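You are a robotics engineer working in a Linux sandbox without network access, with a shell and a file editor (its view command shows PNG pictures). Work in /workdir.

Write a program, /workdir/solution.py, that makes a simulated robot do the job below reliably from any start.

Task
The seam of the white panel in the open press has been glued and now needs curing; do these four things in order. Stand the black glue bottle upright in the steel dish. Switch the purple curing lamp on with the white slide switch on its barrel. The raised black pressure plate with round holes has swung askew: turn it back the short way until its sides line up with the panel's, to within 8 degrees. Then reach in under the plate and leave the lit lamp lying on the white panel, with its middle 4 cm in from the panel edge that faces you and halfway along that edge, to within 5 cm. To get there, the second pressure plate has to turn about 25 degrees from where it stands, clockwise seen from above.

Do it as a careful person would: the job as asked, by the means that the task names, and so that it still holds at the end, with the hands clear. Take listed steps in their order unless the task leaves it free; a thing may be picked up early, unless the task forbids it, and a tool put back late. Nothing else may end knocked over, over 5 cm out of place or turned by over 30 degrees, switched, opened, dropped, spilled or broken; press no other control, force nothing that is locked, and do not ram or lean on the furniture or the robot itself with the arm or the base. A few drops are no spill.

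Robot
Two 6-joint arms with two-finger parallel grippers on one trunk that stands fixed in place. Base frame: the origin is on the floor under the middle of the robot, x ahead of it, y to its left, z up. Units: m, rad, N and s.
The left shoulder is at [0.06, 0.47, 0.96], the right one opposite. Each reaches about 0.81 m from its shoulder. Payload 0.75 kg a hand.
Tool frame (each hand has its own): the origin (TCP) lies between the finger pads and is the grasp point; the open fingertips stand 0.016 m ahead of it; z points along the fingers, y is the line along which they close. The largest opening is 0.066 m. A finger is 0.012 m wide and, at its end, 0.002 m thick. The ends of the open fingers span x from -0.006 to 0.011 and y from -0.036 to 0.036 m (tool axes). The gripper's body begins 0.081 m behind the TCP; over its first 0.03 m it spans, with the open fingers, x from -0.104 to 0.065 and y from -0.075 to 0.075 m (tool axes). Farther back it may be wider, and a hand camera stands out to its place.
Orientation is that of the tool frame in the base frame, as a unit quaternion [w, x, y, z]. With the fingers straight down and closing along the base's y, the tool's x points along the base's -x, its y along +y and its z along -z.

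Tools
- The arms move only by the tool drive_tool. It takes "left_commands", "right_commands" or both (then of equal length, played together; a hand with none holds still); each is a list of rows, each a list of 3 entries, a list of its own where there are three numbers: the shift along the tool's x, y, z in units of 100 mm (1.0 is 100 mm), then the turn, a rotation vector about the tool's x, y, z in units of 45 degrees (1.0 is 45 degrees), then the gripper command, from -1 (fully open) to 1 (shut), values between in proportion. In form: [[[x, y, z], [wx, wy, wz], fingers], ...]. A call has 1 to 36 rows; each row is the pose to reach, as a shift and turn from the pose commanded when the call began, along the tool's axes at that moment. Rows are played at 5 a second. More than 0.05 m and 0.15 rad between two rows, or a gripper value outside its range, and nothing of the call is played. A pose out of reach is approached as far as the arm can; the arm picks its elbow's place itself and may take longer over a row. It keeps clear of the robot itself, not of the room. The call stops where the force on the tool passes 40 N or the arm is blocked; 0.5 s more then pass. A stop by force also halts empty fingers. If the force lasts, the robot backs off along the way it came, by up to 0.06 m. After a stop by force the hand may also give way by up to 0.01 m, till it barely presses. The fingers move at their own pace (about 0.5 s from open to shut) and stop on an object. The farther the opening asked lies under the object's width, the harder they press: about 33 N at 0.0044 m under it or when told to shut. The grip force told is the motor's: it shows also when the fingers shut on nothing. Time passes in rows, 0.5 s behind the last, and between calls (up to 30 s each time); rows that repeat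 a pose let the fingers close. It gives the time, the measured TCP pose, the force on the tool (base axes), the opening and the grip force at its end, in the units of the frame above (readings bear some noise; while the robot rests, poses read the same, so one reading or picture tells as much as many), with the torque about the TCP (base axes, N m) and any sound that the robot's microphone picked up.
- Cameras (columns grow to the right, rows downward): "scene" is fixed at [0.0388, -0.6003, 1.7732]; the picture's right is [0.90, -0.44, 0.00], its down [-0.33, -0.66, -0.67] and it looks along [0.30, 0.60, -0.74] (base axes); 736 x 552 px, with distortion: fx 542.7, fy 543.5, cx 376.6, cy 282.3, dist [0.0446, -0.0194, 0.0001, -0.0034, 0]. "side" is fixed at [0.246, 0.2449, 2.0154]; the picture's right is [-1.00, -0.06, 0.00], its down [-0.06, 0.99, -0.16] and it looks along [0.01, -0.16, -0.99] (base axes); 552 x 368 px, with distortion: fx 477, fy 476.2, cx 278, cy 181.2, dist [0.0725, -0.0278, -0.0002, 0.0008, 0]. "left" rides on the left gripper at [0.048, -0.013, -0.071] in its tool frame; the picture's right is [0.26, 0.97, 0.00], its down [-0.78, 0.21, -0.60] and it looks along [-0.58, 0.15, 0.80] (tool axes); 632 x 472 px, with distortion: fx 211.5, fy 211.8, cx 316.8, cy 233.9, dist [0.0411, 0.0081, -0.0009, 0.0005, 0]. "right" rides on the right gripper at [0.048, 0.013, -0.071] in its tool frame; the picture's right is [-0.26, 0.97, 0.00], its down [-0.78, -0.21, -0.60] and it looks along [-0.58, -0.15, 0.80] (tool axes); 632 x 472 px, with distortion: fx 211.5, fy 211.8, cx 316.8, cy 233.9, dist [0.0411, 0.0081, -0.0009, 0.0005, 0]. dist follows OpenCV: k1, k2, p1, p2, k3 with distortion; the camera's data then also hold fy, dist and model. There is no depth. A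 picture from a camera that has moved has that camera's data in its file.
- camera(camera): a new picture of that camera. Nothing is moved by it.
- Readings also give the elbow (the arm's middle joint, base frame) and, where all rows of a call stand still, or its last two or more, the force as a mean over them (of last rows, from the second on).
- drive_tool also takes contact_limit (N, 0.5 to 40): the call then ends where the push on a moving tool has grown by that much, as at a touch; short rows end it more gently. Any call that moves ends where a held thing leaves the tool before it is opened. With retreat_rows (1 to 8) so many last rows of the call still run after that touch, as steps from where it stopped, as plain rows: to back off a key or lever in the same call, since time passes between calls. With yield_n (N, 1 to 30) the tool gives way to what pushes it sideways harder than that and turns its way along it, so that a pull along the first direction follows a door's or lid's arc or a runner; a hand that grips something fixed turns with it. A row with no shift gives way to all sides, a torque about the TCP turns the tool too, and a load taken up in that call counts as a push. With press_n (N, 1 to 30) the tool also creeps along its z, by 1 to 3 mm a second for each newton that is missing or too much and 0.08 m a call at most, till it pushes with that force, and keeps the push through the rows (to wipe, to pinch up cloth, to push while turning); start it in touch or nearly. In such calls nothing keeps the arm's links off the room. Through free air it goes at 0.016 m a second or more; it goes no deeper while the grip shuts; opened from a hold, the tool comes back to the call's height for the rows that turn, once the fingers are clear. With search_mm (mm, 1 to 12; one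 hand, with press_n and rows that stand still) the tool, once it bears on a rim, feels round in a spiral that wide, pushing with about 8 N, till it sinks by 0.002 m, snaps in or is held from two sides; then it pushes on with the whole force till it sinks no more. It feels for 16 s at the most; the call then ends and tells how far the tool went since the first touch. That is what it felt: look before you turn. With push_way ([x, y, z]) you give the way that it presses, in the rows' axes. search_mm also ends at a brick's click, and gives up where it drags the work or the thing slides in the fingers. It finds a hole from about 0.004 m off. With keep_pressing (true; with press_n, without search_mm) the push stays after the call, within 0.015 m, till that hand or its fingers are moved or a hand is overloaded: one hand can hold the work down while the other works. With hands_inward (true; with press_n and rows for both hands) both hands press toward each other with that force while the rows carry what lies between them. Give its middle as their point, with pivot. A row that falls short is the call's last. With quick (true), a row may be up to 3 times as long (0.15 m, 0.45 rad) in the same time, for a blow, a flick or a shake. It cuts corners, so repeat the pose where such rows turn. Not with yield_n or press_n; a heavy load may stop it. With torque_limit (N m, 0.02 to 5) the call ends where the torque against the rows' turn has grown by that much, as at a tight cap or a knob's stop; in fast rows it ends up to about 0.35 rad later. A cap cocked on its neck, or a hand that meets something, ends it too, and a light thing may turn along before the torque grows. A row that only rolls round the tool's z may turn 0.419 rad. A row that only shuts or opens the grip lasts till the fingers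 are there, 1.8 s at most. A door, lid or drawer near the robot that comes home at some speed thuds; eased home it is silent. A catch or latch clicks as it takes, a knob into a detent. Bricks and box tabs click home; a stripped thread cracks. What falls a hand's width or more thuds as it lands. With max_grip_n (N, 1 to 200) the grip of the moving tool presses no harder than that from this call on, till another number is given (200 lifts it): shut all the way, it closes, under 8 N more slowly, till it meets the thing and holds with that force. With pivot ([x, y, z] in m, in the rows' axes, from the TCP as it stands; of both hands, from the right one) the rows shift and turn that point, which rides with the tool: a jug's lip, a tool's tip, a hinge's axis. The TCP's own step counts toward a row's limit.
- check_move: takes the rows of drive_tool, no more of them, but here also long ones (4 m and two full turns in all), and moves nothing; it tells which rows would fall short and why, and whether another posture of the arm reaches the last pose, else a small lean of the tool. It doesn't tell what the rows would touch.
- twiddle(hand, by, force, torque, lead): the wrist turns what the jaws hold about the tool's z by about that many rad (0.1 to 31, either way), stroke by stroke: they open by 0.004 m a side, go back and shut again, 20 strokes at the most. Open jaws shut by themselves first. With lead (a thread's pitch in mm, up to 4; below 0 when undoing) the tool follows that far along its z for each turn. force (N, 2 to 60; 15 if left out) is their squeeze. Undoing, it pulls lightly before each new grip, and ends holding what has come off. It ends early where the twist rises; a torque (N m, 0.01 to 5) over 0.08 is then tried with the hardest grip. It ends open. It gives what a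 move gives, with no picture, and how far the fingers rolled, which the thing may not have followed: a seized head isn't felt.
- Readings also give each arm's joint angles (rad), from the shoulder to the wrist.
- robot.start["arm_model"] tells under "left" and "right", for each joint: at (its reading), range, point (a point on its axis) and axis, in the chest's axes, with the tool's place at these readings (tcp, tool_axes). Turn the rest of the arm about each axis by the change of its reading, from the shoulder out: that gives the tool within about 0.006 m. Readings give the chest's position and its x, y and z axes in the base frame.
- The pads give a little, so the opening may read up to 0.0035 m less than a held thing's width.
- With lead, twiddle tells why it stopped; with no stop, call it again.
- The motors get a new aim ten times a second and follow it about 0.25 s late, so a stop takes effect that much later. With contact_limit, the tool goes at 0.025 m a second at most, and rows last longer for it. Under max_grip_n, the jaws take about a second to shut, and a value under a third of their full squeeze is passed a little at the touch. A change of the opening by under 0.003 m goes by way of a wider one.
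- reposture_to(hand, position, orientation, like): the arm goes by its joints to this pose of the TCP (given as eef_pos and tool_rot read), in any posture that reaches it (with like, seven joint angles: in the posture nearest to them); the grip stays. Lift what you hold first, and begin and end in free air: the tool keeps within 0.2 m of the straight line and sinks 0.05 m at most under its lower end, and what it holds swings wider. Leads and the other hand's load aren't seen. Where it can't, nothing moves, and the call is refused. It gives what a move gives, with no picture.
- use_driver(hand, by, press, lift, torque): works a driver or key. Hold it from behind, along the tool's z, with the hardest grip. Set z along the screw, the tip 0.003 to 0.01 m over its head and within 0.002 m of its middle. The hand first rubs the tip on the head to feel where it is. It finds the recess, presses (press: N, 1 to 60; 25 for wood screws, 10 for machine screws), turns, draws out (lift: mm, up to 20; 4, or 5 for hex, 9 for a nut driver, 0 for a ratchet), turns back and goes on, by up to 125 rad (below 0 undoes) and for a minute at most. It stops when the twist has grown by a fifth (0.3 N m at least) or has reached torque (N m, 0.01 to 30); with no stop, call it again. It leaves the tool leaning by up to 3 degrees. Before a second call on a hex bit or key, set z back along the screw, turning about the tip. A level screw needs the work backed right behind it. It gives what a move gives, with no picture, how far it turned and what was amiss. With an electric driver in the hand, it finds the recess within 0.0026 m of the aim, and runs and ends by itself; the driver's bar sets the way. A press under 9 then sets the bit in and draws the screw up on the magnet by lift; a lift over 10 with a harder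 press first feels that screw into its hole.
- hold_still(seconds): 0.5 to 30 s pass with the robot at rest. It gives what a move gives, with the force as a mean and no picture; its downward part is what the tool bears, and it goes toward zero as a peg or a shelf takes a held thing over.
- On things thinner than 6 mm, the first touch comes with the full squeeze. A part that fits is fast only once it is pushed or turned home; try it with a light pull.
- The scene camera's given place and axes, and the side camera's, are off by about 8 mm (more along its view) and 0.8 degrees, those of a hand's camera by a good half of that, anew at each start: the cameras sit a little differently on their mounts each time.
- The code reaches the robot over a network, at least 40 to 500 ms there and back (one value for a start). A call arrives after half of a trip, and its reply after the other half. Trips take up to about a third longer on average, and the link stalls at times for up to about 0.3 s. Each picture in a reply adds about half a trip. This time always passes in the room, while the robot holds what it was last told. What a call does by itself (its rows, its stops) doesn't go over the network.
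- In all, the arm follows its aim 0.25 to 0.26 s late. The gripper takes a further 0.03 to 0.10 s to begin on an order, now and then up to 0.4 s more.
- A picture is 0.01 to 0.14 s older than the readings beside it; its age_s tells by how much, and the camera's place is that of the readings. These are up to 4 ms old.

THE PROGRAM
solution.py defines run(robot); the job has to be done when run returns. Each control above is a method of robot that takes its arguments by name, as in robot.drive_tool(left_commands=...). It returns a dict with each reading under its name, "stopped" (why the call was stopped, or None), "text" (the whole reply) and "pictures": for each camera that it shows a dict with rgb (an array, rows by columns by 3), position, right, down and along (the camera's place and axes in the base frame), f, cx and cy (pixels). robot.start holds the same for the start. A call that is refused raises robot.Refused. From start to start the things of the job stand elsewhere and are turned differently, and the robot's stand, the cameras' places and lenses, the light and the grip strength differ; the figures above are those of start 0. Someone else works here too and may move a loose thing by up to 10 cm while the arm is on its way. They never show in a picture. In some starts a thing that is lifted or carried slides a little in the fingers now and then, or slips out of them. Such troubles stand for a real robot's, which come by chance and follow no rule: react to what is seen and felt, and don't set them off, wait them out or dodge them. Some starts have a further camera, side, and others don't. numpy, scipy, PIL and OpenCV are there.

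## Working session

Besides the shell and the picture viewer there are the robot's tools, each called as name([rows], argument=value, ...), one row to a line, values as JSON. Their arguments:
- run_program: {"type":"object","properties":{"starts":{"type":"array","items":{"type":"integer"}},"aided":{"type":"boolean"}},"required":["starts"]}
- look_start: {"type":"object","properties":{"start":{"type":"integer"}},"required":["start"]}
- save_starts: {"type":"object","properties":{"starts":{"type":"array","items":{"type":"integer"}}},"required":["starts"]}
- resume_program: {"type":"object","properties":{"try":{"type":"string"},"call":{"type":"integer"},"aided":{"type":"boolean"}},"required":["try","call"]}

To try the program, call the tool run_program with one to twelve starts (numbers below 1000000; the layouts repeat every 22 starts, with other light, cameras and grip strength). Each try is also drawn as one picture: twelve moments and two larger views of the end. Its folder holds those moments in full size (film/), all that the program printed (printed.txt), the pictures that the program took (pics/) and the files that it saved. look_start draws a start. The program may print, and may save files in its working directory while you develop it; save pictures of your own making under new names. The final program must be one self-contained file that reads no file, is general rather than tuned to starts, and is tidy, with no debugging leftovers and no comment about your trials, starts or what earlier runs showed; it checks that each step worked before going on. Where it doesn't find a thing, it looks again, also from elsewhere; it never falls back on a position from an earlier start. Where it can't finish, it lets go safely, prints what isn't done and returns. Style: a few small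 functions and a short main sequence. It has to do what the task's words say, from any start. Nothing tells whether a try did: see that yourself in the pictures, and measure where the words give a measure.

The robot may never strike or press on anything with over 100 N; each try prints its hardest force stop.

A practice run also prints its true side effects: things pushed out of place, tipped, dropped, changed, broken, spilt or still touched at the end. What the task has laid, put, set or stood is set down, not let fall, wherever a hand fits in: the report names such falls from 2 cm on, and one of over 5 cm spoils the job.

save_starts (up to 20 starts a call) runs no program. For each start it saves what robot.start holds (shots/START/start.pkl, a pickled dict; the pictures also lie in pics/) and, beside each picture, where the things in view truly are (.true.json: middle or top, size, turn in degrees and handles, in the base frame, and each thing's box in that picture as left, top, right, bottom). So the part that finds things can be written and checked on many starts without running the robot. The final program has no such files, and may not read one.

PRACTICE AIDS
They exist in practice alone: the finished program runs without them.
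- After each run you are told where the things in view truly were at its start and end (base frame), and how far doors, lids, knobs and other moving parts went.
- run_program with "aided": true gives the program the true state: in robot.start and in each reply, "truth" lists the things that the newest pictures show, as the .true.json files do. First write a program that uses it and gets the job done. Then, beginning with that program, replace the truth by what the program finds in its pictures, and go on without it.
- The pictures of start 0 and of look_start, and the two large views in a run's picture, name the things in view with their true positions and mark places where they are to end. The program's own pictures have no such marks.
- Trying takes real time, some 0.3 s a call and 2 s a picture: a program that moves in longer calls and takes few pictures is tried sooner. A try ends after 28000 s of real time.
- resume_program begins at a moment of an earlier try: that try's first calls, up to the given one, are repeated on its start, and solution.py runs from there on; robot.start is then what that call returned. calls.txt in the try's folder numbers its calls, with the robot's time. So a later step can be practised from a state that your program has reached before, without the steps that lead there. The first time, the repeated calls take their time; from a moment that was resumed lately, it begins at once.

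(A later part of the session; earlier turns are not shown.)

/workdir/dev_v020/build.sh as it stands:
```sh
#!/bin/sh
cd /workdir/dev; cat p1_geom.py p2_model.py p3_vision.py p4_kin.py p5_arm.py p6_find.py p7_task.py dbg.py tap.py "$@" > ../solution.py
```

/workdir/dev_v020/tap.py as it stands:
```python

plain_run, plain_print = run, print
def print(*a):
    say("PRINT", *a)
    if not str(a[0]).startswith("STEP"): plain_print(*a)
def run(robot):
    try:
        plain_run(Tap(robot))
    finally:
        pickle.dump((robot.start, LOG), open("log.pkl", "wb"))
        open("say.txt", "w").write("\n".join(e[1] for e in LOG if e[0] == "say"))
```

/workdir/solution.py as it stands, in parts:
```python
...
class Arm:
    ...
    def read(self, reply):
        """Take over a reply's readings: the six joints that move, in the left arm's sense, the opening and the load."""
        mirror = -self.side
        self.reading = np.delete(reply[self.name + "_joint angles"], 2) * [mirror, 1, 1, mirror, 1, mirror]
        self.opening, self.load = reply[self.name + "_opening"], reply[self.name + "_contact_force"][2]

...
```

```bash
cd /workdir/dev && cat p5_arm.py; cat sim3.py; cat s1.txt s2.txt
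```

```text
# ---------------------------------------------------------------- the arms

OPEN, AMPLE, WIDTHS = 0.066, 0.03, {BOTTLE: 0.045, LAMP: 0.024}
RANDOM, JOINT_SCALE = np.random.default_rng(0), np.array([0.25, 0.3, 0.25, 0.4, 0.3, 0.4])
FRICTION = np.array([0.002, 0.011, 0.007, 0.003, 0.004, 0.004])
ERROR_SPREAD = np.diag([0.03, 0.025, 0.025, 0.06, 0.03, 0.035, 0.014, 0.014]) ** 2
DRIFT_SPREAD = ERROR_SPREAD * [1, 1, 1, 1, 1, 1, 0, 0]
MOUNT_SPREAD = np.diag([0.004, 0.004, 0.008, 0.005, 0.005, 0.005]) ** 2
# In the order tried: the margin kept, the number of random waypoints, and how freely a held thing may sway.
ROUTE_TRIES = [(0.029, 0, 0.1), (0.029, 400, 0.1), (0.02, 600, 0.25), (0.02, 400, 1),
               (0.02, 400, np.inf), (0.014, 600, np.inf), (0.008, 1000, np.inf), (0.003, 1000, np.inf)]


class Setback(Exception):
    """A step did not go as planned and has to be looked at again."""


class NoWay(Setback):
    """No clear move was found; nothing has moved."""


def gap(points, scene):
    """Least distance from each set of points to a list of (body, pose)."""
    flat = points.reshape(-1, 3)
    distances = [SOLID.get(body, body).distance(apply(inv(frame), flat), AMPLE) for body, frame in scene]
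    return np.min(distances, 0).reshape(points.shape[:2]).min(1)


def seen_from(camera, scene):
    to_camera = inv(camera)
    return [(body, to_camera @ frame) for body, frame in scene]


def raised(frames, height):
    return pose(height * UP) @ frames


def backed(tools, distance):
    return tools @ pose((0, 0, -distance))


def shortest_way(nodes, passable):
    """Waypoints from the first node to the second: a chain of short passable legs, then straightened. None if none."""
    costs, checked = cdist(nodes / JOINT_SCALE, nodes / JOINT_SCALE) ** 2 + 0.02, set()
    for _ in range(150):
        after, way = dijkstra(costs, indices=1, return_predecessors=True)[1], [0]
        while after[way[-1]] >= 0:
            way.append(after[way[-1]])
        if way[-1] != 1:
            return None
        legs = set(zip(way, way[1:])) - checked
        blocked = [(a, b) for a, b in legs if not passable(nodes[a], nodes[b])]
        checked |= legs - set(blocked)
        for a, b in blocked:
            costs[a, b] = costs[b, a] = np.inf
        if not blocked:
            result = [way.pop(0)]
            while way:
                shortcuts = (k for k in range(len(way) - 1, 0, -1) if passable(nodes[result[-1]], nodes[way[k]]))
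                way = way[next(shortcuts, 0):]
                result.append(way.pop(0))
            return list(nodes[result])


class Arm:
    """One arm. Its poses are true ones in the press's frame; `places` maps each known body to its pose there.

    `errors` holds what the joint readings are off by, then how far the robot's base is from its assumed place.
    """

    def __init__(self, robot, name, places):
        self.robot, self.name, self.places, self.side = robot, name, places, 1 if name == "left" else -1
        self.errors, self.spread, self.calibrated = np.zeros(8), ERROR_SPREAD, False
        self.fingers, self.held, self.other, self.trail, self.failed = OPEN, None, None, np.zeros((0, 6)), []
        self.read(robot.start)
        self.command, self.slack, self.friction = self.reading, np.zeros(6), FRICTION
        self.mount = self.calibrated_mount(View(robot.start["pictures"][name]))

    def read(self, reply):
        """Take over a reply's readings: the six joints that move, in the left arm's sense, the opening and the load."""
        mirror = -self.side
        self.reading = np.delete(reply[self.name + "_joint angles"], 2) * [mirror, 1, 1, mirror, 1, mirror]
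        self.opening, self.load = reply[self.name + "_opening"], reply[self.name + "_contact_force"][2]

    def base(self, errors):
        return flat_pose(*errors[6:8]) @ self.places[STAND]

    @property
    def shoulder(self):
        return self.base(self.errors) @ pose(SHOULDER * [1, self.side, 1])

    @property
    def joints(self):
        return self.reading + self.errors[:6]

    def tool(self, joints=None):
        return self.shoulder @ links(self.joints if joints is None else joints)[2]

    def reach(self, tools):
        return solve(inv(self.shoulder) @ tools)

    def bodies(self):
        """The arm's bodies and the held thing with their poses, the two fingers first."""
        upper, fore, tool = self.shoulder @ np.array(links(self.joints))
        on_tool = hand_parts(self.opening) + ([self.held] if self.held else [])
        return [(body, tool @ frame) for body, frame in on_tool] + [(FOREARM, fore), (UPPER_ARM, upper)]

    def calibrated_mount(self, view):
        """The hand camera's pose on the tool, corrected by where it shows the fingers."""
        stated, fingers = inv(self.tool()) @ self.places[STAND] @ view.pose, hand_parts(self.opening)[:2]

        def layout(x):
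            return seen_from(stated @ small_pose(x), fingers)

        return stated @ small_pose(search_fit(view, layout, 2, np.zeros(6), MOUNT_SPREAD)[0])

    def look(self):
        """Take a picture, and correct the arm's errors by where it shows the press and the robot's stand."""
        view = View(self.robot.camera(camera=self.name)["pictures"][self.name])
        near = seen_from(self.mount, hand_parts(self.opening)[:2] + ([self.held] if self.held else []))
        rest = [item for item in self.places.items() if item[0] not in (PRESS, STAND, PLATE)] + self.other.bodies()

        def layout(x):
            camera = self.base(x) @ pose(SHOULDER * [1, self.side, 1]) @ links(self.reading + x[:6])[2] @ self.mount
            fixed = [(PRESS, np.eye(4)), (STAND, self.base(x)), (PLATE, self.places[PLATE] @ spin(2, x[8]))]
            return seen_from(camera, fixed + rest) + near

        prior = np.r_[self.errors, 0]
        best = search_fit(view, layout, 3, prior, block_diag(self.spread, 0.03 ** 2), 60 if self.calibrated else 200)
        if best[3] < 0.72:
            bolder = search_fit(view, layout, 3, prior, block_diag(self.spread + 0.3 * DRIFT_SPREAD, 0.06 ** 2))
            best = bolder if bolder[3] > max(best[3] + 0.1, 0.58) else best
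        if best[3] < 0.72 and best[2] > 150 * best[3]:
            afresh = search_fit(view, layout, 3, 0 * prior, block_diag(ERROR_SPREAD, 0.06 ** 2), 200)
            best = afresh if afresh[2] > max(best[2] + 35, 100) and afresh[3] > max(best[3] + 0.1, 0.65) else best
        x, spread, found, share = best
        before = self.tool()
        if found > 30 and share > 0.52 if self.calibrated else found > 80 and share > 0.58:
            self.errors, self.spread, self.calibrated = x[:8], spread[:8, :8] + 0.002 * DRIFT_SPREAD, True
        view.pose, view.hiders = self.tool() @ self.mount, self.bodies()[:2] + self.other.bodies()
        debug("look", self, view, before, found, share)
        return view

    def clearance(self, joints, opening=None, held=None, touching=(), floor=None):
        """Free space around the arm in each posture; being near a joint's limit counts as being near a body.

        Fingers and the held thing may meet the bodies in `touching`, and a support at height `floor`;
        only they may enter a hollow.
        """
        frames, held = np.array(links(joints)), held or self.held
        wrist_out = np.linalg.norm(frames[2, :, :2, 3] - HAND * frames[2, :, :2, 2], axis=1)
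        result = np.minimum(0.1 * np.minimum(joints - LOWEST, HIGHEST - joints).min(1), wrist_out - 0.1)
        result = np.where(result > 0, result, -1.0)
        grasping = hand_parts(self.opening if opening is None else opening)[:2] + ([held] if held else [])
        tips = np.vstack([apply(frame, body.skin) for body, frame in grasping])
        scene = [item for item in self.places.items() if not held or item[0] is not held[0]] + self.other.bodies()
        untouched, valid = [item for item in scene if item[0] not in touching], np.flatnonzero(result > 0)
        filled = [(FILLED.get(body, body), frame) for body, frame in scene]
        for some in (valid[first:first + 200] for first in range(0, len(valid), 200)):
            upper, fore, tool = self.shoulder @ frames[:, some]
            soft = apply(tool, tips)
            if held:
                result[some] = np.minimum(result[some], (tool @ held[1])[:, 0, 3] - TABLE_EDGE - 0.005)
            if floor is not None:
                soft[..., 2][(soft[..., 2] > floor - 0.008) & (soft[..., 2] < floor + AMPLE)] = floor + AMPLE
            hard = np.hstack([apply(tool, PALM.skin), apply(tool, LENS.skin),
                              apply(fore, FOREARM.skin), apply(upper, UPPER_ARM.skin)])
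            result[some] = np.min([result[some], gap(hard, filled), gap(soft, untouched)], 0)
        return result

    def room(self, *tools, **contact):
        """The least clearance over several arrays of tool poses that are passed in turn."""
        joints = self.reach(np.array(tools))
        steady = (abs(np.diff(joints, axis=0)) < 0.8).all((0, 2))
        return np.where(steady, np.min([self.clearance(some, **contact) for some in joints], 0), -1.0)

    def drive(self, commands):
        """Play commanded postures as rows."""
        steps = inv(links(self.command)[2]) @ links(np.array(commands))[2]
        grip = 1 - 2 * self.fingers / OPEN
        rows = [[(10 * six[:3]).tolist(), (six[3:] * 4 / np.pi).tolist(), grip] for six in map(pose_vector, steps)]
        try:
            reply = self.robot.drive_tool(**{self.name + "_commands": rows})
        except self.robot.Refused as refusal:
            raise Setback(f"a move of the {self.name} arm was refused: {refusal}")
        self.read(reply)
        self.other.read(reply)
        self.command = commands[-1]
        if reply["stopped"]:
            self.command, self.slack = self.reading, np.zeros(6)
            raise Setback(f"the {self.name} arm was stopped: {reply['stopped']}")

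    def follow(self, path, pace):
        """Move through postures, each joint's command leading by the friction that holds it back.

        A thing is carried in short calls, and the move ends early if the opening shows that it has slid.
        """
        lead, commands = self.command - self.joints - self.friction * self.slack, [self.command]
        for before, after in zip([self.joints, *path], path):
            self.slack = np.clip(self.slack + (after - before) / 0.001, -1, 1)
            commands.append(after + lead + self.friction * self.slack)
        tools = links(np.array(commands))[2]
        turns = Rotation.from_matrix(np.swapaxes(tools[:-1, :3, :3], 1, 2) @ tools[1:, :3, :3]).magnitude()
        shifts = np.linalg.norm(np.diff(tools[:, :3, 3], axis=0), axis=1)
        lengths = np.max([shifts, 0.3 * turns, 0.3 * abs(np.diff(commands, axis=0)).max(1)], 0)
        self.spread = self.spread + 0.02 * min(lengths.sum(), 1) * DRIFT_SPREAD
        along = np.r_[0, np.cumsum(lengths / pace)]
        marks = np.linspace(0, along[-1], int(along[-1]) + 2)[1:]
        rows = np.transpose([np.interp(marks, along, joint) for joint in np.transpose(commands)])
        opening, count = self.opening, 4 if self.held else 24
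        for first in range(0, len(rows), count):
            self.drive(rows[first:first + count])
            if self.held and abs(self.opening - opening) > 0.003:
                break

    def glide(self, tool, pace=0.012):
        """Move the tool along a straight line."""
        start = self.tool()
        shift, turn = np.split(pose_vector(inv(start) @ tool), 2)
        path = self.reach(np.array([start @ pose(shift * part, turn * part) for part in np.linspace(0.1, 1, 10)]))
        if not (abs(np.diff(np.vstack([self.joints, path]), axis=0)) < 0.3).all():
            raise Setback(f"the {self.name} arm cannot follow a straight line there")
        self.follow(path, pace)

    def miss(self, tool):
        """How far the tool is from a pose, a turn counting by its effect a hand's length away."""
        return np.linalg.norm(pose_vector(inv(self.tool()) @ tool) * [1, 1, 1, 0.1, 0.1, 0.1])

    def settle(self, tool, tolerance=0.002):
        """Glide to a pose and work off what is left of the way, learning the joints' friction; ease off at a touch."""
        free = self.command
        for count in range(5):
            if self.miss(tool) < tolerance:
                break
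            slack, start = self.slack, self.joints
            self.glide(tool)
            resting = self.load > 10.5
            if (resting or count > 1) and self.miss(tool) > 0.008:
                self.drive(np.linspace(self.command, free, 8))
                raise Setback(f"the {self.name} hand has met something")
            if resting:
                self.glide(raised(self.tool(), 0.0015))
                break
            turned_back = (slack * self.slack < -0.9) & ((self.joints - start) * self.slack > 0.001)
            short = (self.reach(tool) - self.joints) * self.slack
            self.friction = np.clip(self.friction + 0.35 * turned_back * short, 0.3 * FRICTION, 1.6 * FRICTION)
        debug("settle", self, tool, count)

    def press_down(self, tool, force, beyond):
        """Creep down through a pose until the tool stalls and bears a force beyond the joints' friction.

        Gives the last command before the touch, or None if there was no touch.
        """
        friction, free, stalls = 6.0, self.command, 0
        while (height := (self.tool() - tool)[2, 3]) > -beyond:
            self.glide(raised(tool, height - 0.004))
            if height - (self.tool() - tool)[2, 3] > 0.002 and self.load < friction + force:
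                friction, free, stalls = np.clip(self.load, 4, 9), self.command, 0
            else:
                stalls += 1
            if stalls and self.load > friction + force or stalls > 7:
                debug("down", self, tool[:3, 3], self.load / 1000)
                return free

    def inch(self, way, distance):
        """Work along a straight line in short steps, against whatever holds the tool back."""
        start = self.tool()
        for _ in range(8):
            covered = (self.tool() - start)[:3, 3] @ way
            if covered < distance - 0.001:
                self.glide(pose(way * min(covered + 0.005, distance)) @ start)

    def grip(self, opening):
        if opening != self.fingers:
            self.fingers = opening
            self.drive([self.command] * 4)

    def has_hold_of(self, body):
        return abs(self.opening - WIDTHS[body]) < 0.009

    def waypoints(self, start, goal, count):
        """Random postures between two others: half scattered in the joints, half in the tool's place and heading."""
        def between(step, scatter, groups):
            shares = RANDOM.uniform(-0.3, 1.3, (count, 3)).clip(0, 1)[:, groups]
            return shares * step + RANDOM.normal(size=shares.shape) * scatter * RANDOM.uniform(0.1, 1.5, (count, 1))

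        first, last = self.tool(start), self.tool(goal)
        step = np.r_[(last - first)[:3, 3], pose_vector(last @ inv(first))[3:]]
        steps = between(step, [0.05, 0.06, 0.03, 0.08, 0.08, 0.4], [0, 0, 1, 2, 2, 2])
        tools = np.tile(first, (count, 1, 1))
        tools[:, :3, :3] = Rotation.from_rotvec(steps[:, 3:]).as_matrix() @ first[:3, :3]
        tools[:, :3, 3] += steps[:, :3]
        return RANDOM.permutation(np.vstack([self.reach(tools), start + between(goal - start, JOINT_SCALE, [0] * 6)]))

    def route(self, start, goal, tries=ROUTE_TRIES, **contact):
        """Postures along a clear way between two others, as roomy as can be found, a held thing kept level and low."""
        ends, held = np.array([start, goal]), contact.get("held") or self.held
        if np.isnan(ends).any():
            raise NoWay(f"out of the {self.name} arm's reach")
        end_tools, end_room = self.tool(ends), self.clearance(ends, **contact)[:, None]

        def clear(joints, margin, sway):
            tools = self.tool(joints)
            away = np.nan_to_num(np.linalg.norm(tools[:, :3, 3] - end_tools[:, None, :3, 3], axis=2))
            needed = np.minimum(margin, (np.maximum(end_room, -0.03) - 0.003 + 5 * margin * away).min(0))
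            result = self.clearance(joints, **contact) > needed
            if held:
                result &= tools[:, 2, 3] < end_tools[:, 2, 3].max() + 0.2 * sway
                least = (end_tools @ held[1])[:, 2, 2].min() - (sway if held[0] is LAMP else 0.06)
                result &= (tools @ held[1])[:, 2, 2] > least
            return result

        def line(a, b, margin):
            return np.linspace(a, b, int(abs((b - a) / JOINT_SCALE).max() / max(margin, 0.008) / 8) + 3)

        for margin, count, sway in tries:
            nodes = np.vstack([self.trail, self.waypoints(start, goal, count)]) if count else ends[:0]
            nodes = np.vstack([ends, nodes[clear(nodes, margin, sway)][:500] if count else nodes])
            way = shortest_way(nodes, lambda a, b: clear(line(a, b, margin)[1:-1], margin, sway).all())
            if way:
                debug("route", self, margin, way)
                self.trail = np.vstack(way + [self.trail])[:60]
                return np.vstack([line(a, b, 0.01) for a, b in zip(way, way[1:])])
        raise NoWay(f"no free way for the {self.name} arm")

    def go(self, goal, share=1.0, **contact):
        """Move toward a posture by a clear way, slowly where it is narrow."""
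        way = self.route(self.joints, goal, **contact)
        way = way[:int(share * len(way))]
        self.follow(way, np.maximum(0.7 * self.clearance(way, **contact), 0.009))

    def park(self):
        """Draw the arm back from the press."""
        home = HOME * [self.side, 1, 1, 1, 1, 1]
        if abs(self.joints - home).max() > 0.15:
            self.go(home)

from sim import *
pf=Arm.follow;C=[]
def follow(s,path,pace):
    if s.held and len(path)>10:
        F=s.tool(np.array(path))@s.held[1];C.append((s.held[0] is LAMP,F))
    elif not s.held and C and C[-1] is not None: C.append(None)
    pf(s,path,pace)
Arm.follow=follow
import io,contextlib
for n in map(int,sys.argv[1:]):
    del C[:]
    with contextlib.redirect_stdout(io.StringIO()) as o: one(n)
    out=[];cur=[]
    for c in C+[None]:
        if c is None:
            if cur:
                F=np.vstack([f for _,f in cur]);P=F[:,:3,3]
                out.append(f"{'t' if cur[0][0] else 'B'}{np.degrees(np.arccos(F[:,2,2].min().clip(-1,1))):.0f} z{P[:,2].max():.2f}")
            cur=[]
        else: cur.append(c)
    print(' '.join(o.getvalue().split()).rstrip('| '),'   ',', '.join(out),flush=True)
0 15s rows 826 | | l33 | r20 | l30 | (02) r21 (02) (02) r16     B7 z0.88, t35 z0.88, t6 z1.03
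2 30s rows 833 | | (02) l17 (02) | r16 | r30 | (02) r11 (02) (02) (02) r11 (02)     B4 z0.88, t42 z0.86, t7 z1.04
4 17s rows 934 | | l33 | l-31 (02) r8 (02) r30 | l30 | (02) r16 (02)     B6 z0.87, t62 z0.87, t3 z1.02
6 18s rows 866 | | l13 | l-1000 (02) r15 (02) r27 | r30 | (02) r8 (02)     B10 z0.88, t73 z0.94, t4 z1.03
8 12s rows 704 | | l30 | r15 | l30 | r18 (02) r11 (02)     B3 z0.89, t1 z0.82, t13 z1.03
10 17s rows 721 | | l25 (008) | r30 | l30 | r24 (02) r11     B6 z0.87, t6 z0.82, t25 z1.02
12 16s rows 845 | | l33 | r13 | l30 | (02) r17 (02) (02) r16 (02)     B10 z0.88, t53 z0.98, t4 z1.03
14 15s rows 767 | | l33 | r30 | l30 | (02) r28 (02) (02) (02) r16 (02)     B6 z0.89, t23 z0.84, t2 z1.02
16 11s rows 900 | | l16 (02) | l-1000 r-3 r30 | l30 | (02) r9     B8 z0.88, t2 z0.82, t23 z1.02
18 10s rows 718 | | l5 | r20 | l30 | (02) l9     B6 z0.88, t14 z1.02
20 9s rows 755 | | l8 | r30 | r30 | r14 r16     B4 z0.87, t8 z0.83, t5 z1.01
1 13s rows 811 | | l16 | l-17 r9 r30 | l30 | (02) r16 (02)     B10 z0.88, t0 z0.82, t8 z1.02
3 10s rows 791 | | l19 | l22 | l30 | l5 (02) r11     B8 z0.88, t5 z0.83, t24 z1.02
5 10s rows 740 | | l32 | l-9 r10 r30 | l30 | (02) r16 (02)     B8 z0.89, t1 z0.82, t4 z1.02
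7 10s rows 740 | | l14 | r30 | r30 | r27 (02) r16     B3 z0.87, t3 z0.82, t4 z1.03
9 22s rows 781 | | l30 | l-1000 (02) r18 (02) r30 | r30 | (02) r11 (02)     B2 z0.88, t40 z0.96, t61 z1.02
11 12s rows 879 | | (02) l19 | l-1000 r13 r27 | r30 | (02) r9 (02)     B4 z0.88, t1 z0.82, t6 z1.02
13 21s rows 722 | | (02) l17 (02) | r21 | r30 | (02) r21 (02) (02) r16     B9 z0.87, t38 z0.85, t4 z1.02
15 16s rows 810 | | l33 | r21 | l30 | (02) r17 (02) (02) r16 (02)     B4 z0.88, t53 z0.98, t3 z1.03
17 29s rows 829 | | l30 | l11 | l30 | (02) r5 (008) (02) r16 (02)     B4 z0.89, t58 z1.04, t3 z1.03
19 16s rows 618 | | l32 | r30 | r30 | (02) r12 (02) (02)     B10 z0.88, t5 z1.02
21 9s rows 775 | | l30 | r25 | l30 | r26 r16     B3 z0.88, t4 z0.82, t5 z1.03
```

```bash
cd /workdir/dev && sed -n 108,275p p7_task.py
```

```text
        try:
            arm.go(viewpoint(arm, known[0] if known and count < 2 else spots[count % len(spots)], 0.24, eyes))
        except NoWay:
            continue
        view = observe(arm, *missing)
        eyes.append(view.pose[:3, 3])
        missing -= set(view.seen)
        if not missing:
            break
    return missing


def survey(arm, *wanted):
    """See the wanted bodies afresh, with one hand's camera or else the other's."""
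    for hand in (arm, arm.other):
        hand.other.park()
        wanted = scan(hand, *wanted)
        if not wanted:
            return
    raise Setback("a thing is nowhere to be seen")


def nearest_arm(arms, body):
    places = arms[0].places
    if body not in places:
        return arms[body is LAMP]
    return min(arms, key=lambda arm: np.linalg.norm(arm.shoulder[:2, 3] - places[body][:2, 3]))


# ---------------------------------------------------------------- picking up and putting down


class Grips:
    """Ways to take a body: tool poses in its frame before and after the fingers align it, and their drawbacks."""

    def __init__(self, body, before, after, costs, opening, standoff):
        self.body, self.before, self.after, self.costs = body, before, after, costs
        self.opening, self.standoff = opening, standoff


class Goals:
    """Poses at which a body may be put, their drawbacks, the height to come down from, and what it may stand in."""

    def __init__(self, frames, costs, hover, touching=()):
        self.frames, self.costs, self.hover, self.touching = frames, costs, hover, list(touching)


def lowest(body, frame):
    return apply(frame, body.skin)[:, 2].min()


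def bottle_grips():
    """Grips round the bottle's body, from all sides; those well below its shoulder hold best."""
    height, yaw, pitch, roll, short = choices([0.06, 0.072], headings(36), np.radians([8, 14, 20, 26, 32, 40, 48]),
                                              [0, np.pi], [0, 0.006])
    tools = aim(height[:, None] * UP, yaw, pitch, roll)
    tools[:, :3, 3] -= short[:, None] * tools[:, :3, 2]
    return Grips(BOTTLE, tools, tools, 0.6 * (short + height - 0.06) + 0.005 * abs(pitch - 0.5), OPEN, 0.06)


def lamp_grips(spots, pitches, ends, opening=0.048):
    """Grips across the lamp at some spots along it, the fingers dipping toward either of its ends."""
    along, pitch, end, roll, lean, skew = choices(spots, np.radians(pitches), ends, [0, np.pi],
                                                  [-0.22, 0, 0.22], [-0.25, 0, 0.25])
    points = np.c_[along, 0 * along, 0.004 + 0.016 * np.sin(pitch) + 0.006 * np.cos(pitch)]
    after, before = aim(points, end, pitch, roll), spin(2, skew) @ spin(0, lean) @ aim(np.zeros(3), end, pitch, roll)
    before[:, :3, 3] = points + 0.012 * abs(lean)[:, None] * UP
    costs = 0.04 * abs(lean) + 0.02 * abs(skew) + 0.04 * abs(along) + 0.01 * (along > 0.04)
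    return Grips(LAMP, before, after, costs, opening, 0.045)


def pick_room(arm, grips, frame):
    """The room that each grip leaves on the way in; fingertips close to the support count as little room."""
    tools, floor = frame @ grips.before, lowest(grips.body, frame)
    contact = dict(opening=grips.opening, touching=[grips.body], floor=floor)
    tips = apply(tools, box((-0.0017, 0.0079), (-grips.opening / 2, grips.opening / 2), [0.016]))[..., 2].min(1)
    return np.min([arm.room(tools, backed(tools, grips.standoff / 2), **contact),
                   arm.room(backed(tools, grips.standoff), **contact) + 0.004, 8 * (tips - floor) + 0.005], 0)


def put_room(arm, grips, hold, goals):
    """The room that each goal leaves for coming down and for drawing back."""
    tools, floor = goals.frames @ hold, lowest(grips.body, goals.frames[0])
    contact = dict(opening=grips.opening, held=(grips.body, inv(hold)), touching=goals.touching, floor=floor)
    return np.minimum(arm.room(tools, raised(tools, goals.hover), **contact),
                      arm.room(backed(tools, grips.standoff), **contact))


def best_goal(arm, grips, hold, goals, start, needed):
    """The worth and the pose of the roomiest goal that the wrist comes to from a tool pose without winding round."""
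    room = put_room(arm, grips, hold, goals)
    winding = abs(arm.reach(goals.frames @ hold) - arm.reach(start)).max(1)
    usable = (room > needed) & ((winding < 2.6) | (grips.body is LAMP))
    worth = np.where(usable, room - goals.costs - 0.002 * winding, -np.inf)
    return worth.max(), goals.frames[np.argmax(worth)]


def repeat_costs(arm, tools):
    """The drawback of tool poses that resemble those at which the arm has failed to take something."""
    return sum(0.012 * np.exp(-2 * (((tools - failed) * [1, 1, 1, 15]) ** 2).sum((1, 2))) for failed in arm.failed)


def plan_move(arms, grips, goals, needed):
    """The arm and the grip's index that bring a body to one of the goals with most room, or None."""
    frame, options = arms[0].places[grips.body], []
    for arm in arms:
        room, costs = pick_room(arm, grips, frame), grips.costs + repeat_costs(arm, frame @ grips.before)
        order = [index for index in np.argsort(costs - room) if room[index] > needed]
        for index in order[:20] + order[20::1 + len(order) // 30]:
            worth, goal = best_goal(arm, grips, grips.after[index], goals, frame @ grips.after[index], needed)
            if worth > -np.inf:
                options.append((min(room[index], worth + 0.005) + 0.3 * worth - costs[index], arm, index, goal))
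    options.sort(key=lambda option: -option[0])
    roomy_first = ROUTE_TRIES[:4], ROUTE_TRIES[4:6], ROUTE_TRIES[6:]
    for tries, (_, arm, index, goal) in itertools.product(roomy_first, options[:8]):
        hold = grips.after[index]
        with suppress(NoWay):
            ends = arm.reach(np.array([raised(frame @ grips.before[index], 0.008), raised(goal @ hold, goals.hover)]))
            arm.route(*ends, tries, opening=WIDTHS[grips.body], held=(grips.body, inv(hold)), floor=TABLE_Z)
            debug("plan", arm, _, frame @ grips.before[index], goal)
            return arm, index
    return None


def approach(arm, body, pose_on_body, opening, standoff):
    """Bring the tool to a standoff from its pose on a body, and see on the way that the body is still where it was."""
    arm.other.park()
    planned, roll = arm.places[body], arm.places.roll
    arm.grip(opening)
    for share in (0.65, 1):
        arm.go(arm.reach(standoff(planned @ pose_on_body)), share)
        view = observe(arm, body)
        if np.linalg.norm(pose_vector(inv(planned) @ arm.places[body]) * [1, 1, 1, 0.08, 0.08, 0.08]) > 0.02:
            raise Setback("the thing has been moved")
        if arm.places.roll != roll:
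            raise Setback("the lamp lies another way up than it seemed")
    if body not in view.seen:
        raise Setback("the thing is not in front of the hand")
    return view


def pick_up(arm, grips, index):
    """Take a body with one of the grips, make sure that it is held, and lift it off its support."""
    body, places = grips.body, arm.places
    arm.failed.append(places[body] @ grips.before[index])
    approach(arm, body, grips.before[index], grips.opening, lambda tool: backed(tool, grips.standoff))
    tool = places[body] @ grips.before[index]
    arm.settle(backed(tool, grips.standoff / 2), 0.003)
    arm.settle(tool)
    arm.grip(0)
    debug("grip", arm)
    if not arm.has_hold_of(body):
        raise Setback("the fingers missed")
    arm.failed.pop()
    arm.held = (body, inv(grips.after[index]))
    del places[body]
    places.set_down.discard(body)
    arm.glide(raised(arm.tool(), 0.008))


def still_there(witness, bodies):
    """Whether a free hand's camera finds the bodies where they were."""
    before = dict(witness.places)
    if bodies and scan(witness, *bodies):
        raise Setback("the place to put the thing is not to be seen")
    witness.park()
    return all(as_before(witness.places[body], before[body], 0.022) for body in bodies)
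```

```bash
cd /workdir/dev && export OMP_NUM_THREADS=1 OPENBLAS_NUM_THREADS=1 && cat sim.py && sed -i 's/end_tools\[:, 2, 3\].max() + 0.2 \* sway/end_tools[:, 2, 3].max() + 0.02 + 0.2 * sway/' p5_arm.py && grep -n "0.2 \* sway" p5_arm.py && ./build.sh && (python sim3.py 0 2 4 6 8 10 12 14 16 18 20 > s1.txt 2>&1 & python sim3.py 1 3 5 7 9 11 13 15 17 19 21 > s2.txt 2>&1; wait; cat s1.txt s2.txt)
```

```text
# offline planning test with perfect perception
from mock import *
import types,os
g=load('p6_find.py','p7_task.py','dbg.py');globals().update(g)
S=types.SimpleNamespace()
def observe(arm,*w):
    arm.calibrated=True
    for b,f in S.true.items():
        if b not in arm.places and b not in S.taken: arm.places[b]=f;arm.places.roll=int(os.environ.get('ROLL',0))
    if LAMP in arm.places: arm.places[LAMP]=levelled(arm.places[LAMP],.8 if arm.places[LAMP][2,3]<.9 else PANEL_Z)
    return types.SimpleNamespace(seen=list(FINDERS),pose=arm.tool()@arm.mount,slide=float(S.on))
def grip(s,o):
    if o==s.fingers: return
    s.fingers=o;s.drive([s.command]*4)
    if o==0:
        for b,w in((BOTTLE,.045),(LAMP,.024)):
            if b in s.places and b.distance(apply(inv(s.places[b]),s.tool()[:3,3]),.03)[0]<.002: s.opening=s.fingers=w;S.taken.add(b)
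def press_down(s,t,e,l):
    s.glide(t);S.on=S.on or e>10;return s.command
def cm(s,v): return inv(s.tool())@s.places[STAND]@v.pose
g.update(observe=observe,fit_press=lambda *a:(100,inv(S.true[STAND]),np.radians(25)),FRICTION=np.full(6,1e-5))
Arm.grip=grip;Arm.press_down=press_down;Arm.calibrated_mount=cm
def one(n,jitter=None,verbose=False):
    rb=Mock(g,n%22);S.true=true_places(rb.start['truth']);S.taken=set();S.on=False;del LOG[:]
    if jitter: jitter(S.true)
    g['print']=lambda *a:say('PRINT',*a);t=time.time()
    try: g['run'](rb)
    except Exception as e: say('PRINT crash',repr(e))
    L=[e[1] for e in LOG if e[0]=='say']
    if verbose: print('\n'.join(l for l in L if not l.startswith(('settle','push'))))
    print(n,f'{time.time()-t:.0f}s rows {rb.rows}',' '.join({'plan':lambda w:w[1][0]+w[2],'route':lambda w:'' if w[1]=='0.029' else '('+w[1][2:]+')','PRINT':lambda w:'|' if w[1]=='STEP' else ' '.join(w[1:])}[l.split()[0]](l.split()) for l in L if l.startswith(('plan','PRINT','route'))).replace('  ',' ')[:200],flush=True)
if __name__=='__main__':
    for n in map(int,sys.argv[1:]): one(n,verbose=len(sys.argv)==2)
309:                result &= tools[:, 2, 3] < end_tools[:, 2, 3].max() + 0.02 + 0.2 * sway
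0 11s rows 830 | | l33 | r20 | l30 | (02) r21 (02) r16     B7 z0.88, t31 z0.87, t2 z1.03
2 21s rows 808 | | (02) l18 (02) | r16 | r30 | (02) r11 (02) r11     B7 z0.88, t44 z0.92, t11 z1.04
4 15s rows 954 | | l33 | l-31 (02) r8 (02) r30 | l30 | (02) r16 (02)     B4 z0.89, t62 z0.98, t5 z1.04
6 18s rows 869 | | l13 | l-1000 (02) r15 (02) r27 | r30 | (02) r8 (02)     B10 z0.90, t58 z0.97, t10 z1.05
8 10s rows 689 | | l30 | r15 | l30 | r18 (02) r11     B1 z0.88, t1 z0.82, t13 z1.05
10 11s rows 718 | | l25 | r30 | l30 | (02) r24 (02) r11     B9 z0.89, t3 z0.82, t16 z1.03
12 14s rows 829 | | l33 | r13 | l30 | (02) r17 (02) r16     B9 z0.91, t53 z0.98, t7 z1.02
14 12s rows 786 | | l33 | r30 | l30 | (02) r28 (02) r16     B7 z0.88, t23 z0.83, t9 z1.04
16 10s rows 892 | | l16 (02) | l-1000 r-3 r30 | l30 | r9     B3 z0.88, t2 z0.83, t11 z1.03
18 8s rows 678 | | l5 | r20 | l30 | (02) r12 (02)     B7 z0.88, t14 z1.04
20 11s rows 755 | | (02) l8 | r30 | r30 | (02) r14 r16     B6 z0.87, t5 z0.82, t8 z1.02
1 12s rows 804 | | l16 | l-17 r9 r30 | l30 | r16     B10 z0.90, t1 z0.82, t3 z1.03
3 9s rows 783 | | l19 | l22 | l30 | l5 r11     B15 z0.89, t10 z0.84, t19 z1.03
5 9s rows 757 | | l32 | l-9 r10 r30 | l30 | r16     B7 z0.87, t2 z0.83, t4 z1.02
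7 9s rows 740 | | l14 | r30 | r30 | r27 r16     B4 z0.87, t2 z0.82, t5 z1.03
9 21s rows 793 | | l30 | l-1000 (02) r18 (02) r30 | r30 | (02) r11 (02)     B6 z0.90, t31 z0.86, t53 z1.12
11 10s rows 857 | | l19 | l-1000 r13 r27 | r30 | (02) r9     B8 z0.88, t1 z0.82, t10 z1.03
13 15s rows 714 | | (02) l17 (02) | r21 | r30 | (02) r26 (02) (02) r16     B12 z0.88, t36 z0.85, t5 z1.02
15 15s rows 838 | | l33 | r21 | l30 | (02) r17 (02) (02) r16 (02)     B10 z0.88, t53 z0.98, t5 z1.02
17 26s rows 816 | | l30 | l11 | l30 | (02) r5 (02) (02) r16     B7 z0.89, t36 z0.84, t5 z1.02
19 12s rows 609 | | l32 | r30 | r30 | (02) r12     B7 z0.88, t4 z1.03
21 10s rows 779 | | l30 | r25 | l30 | r26 r16     B4 z0.89, t4 z0.82, t15 z1.04
```

```bash
cd /workdir/dev && cp -r /workdir/dev/p?_*.py /tmp/ && mkdir -p /workdir/dev_v023 && cp p?_*.py dbg.py tap.py final.py build.sh /workdir/dev_v023/ && ./build.sh && python -c "import ast;ast.parse(open('/workdir/solution.py').read())"
```

```text
(no output)
```

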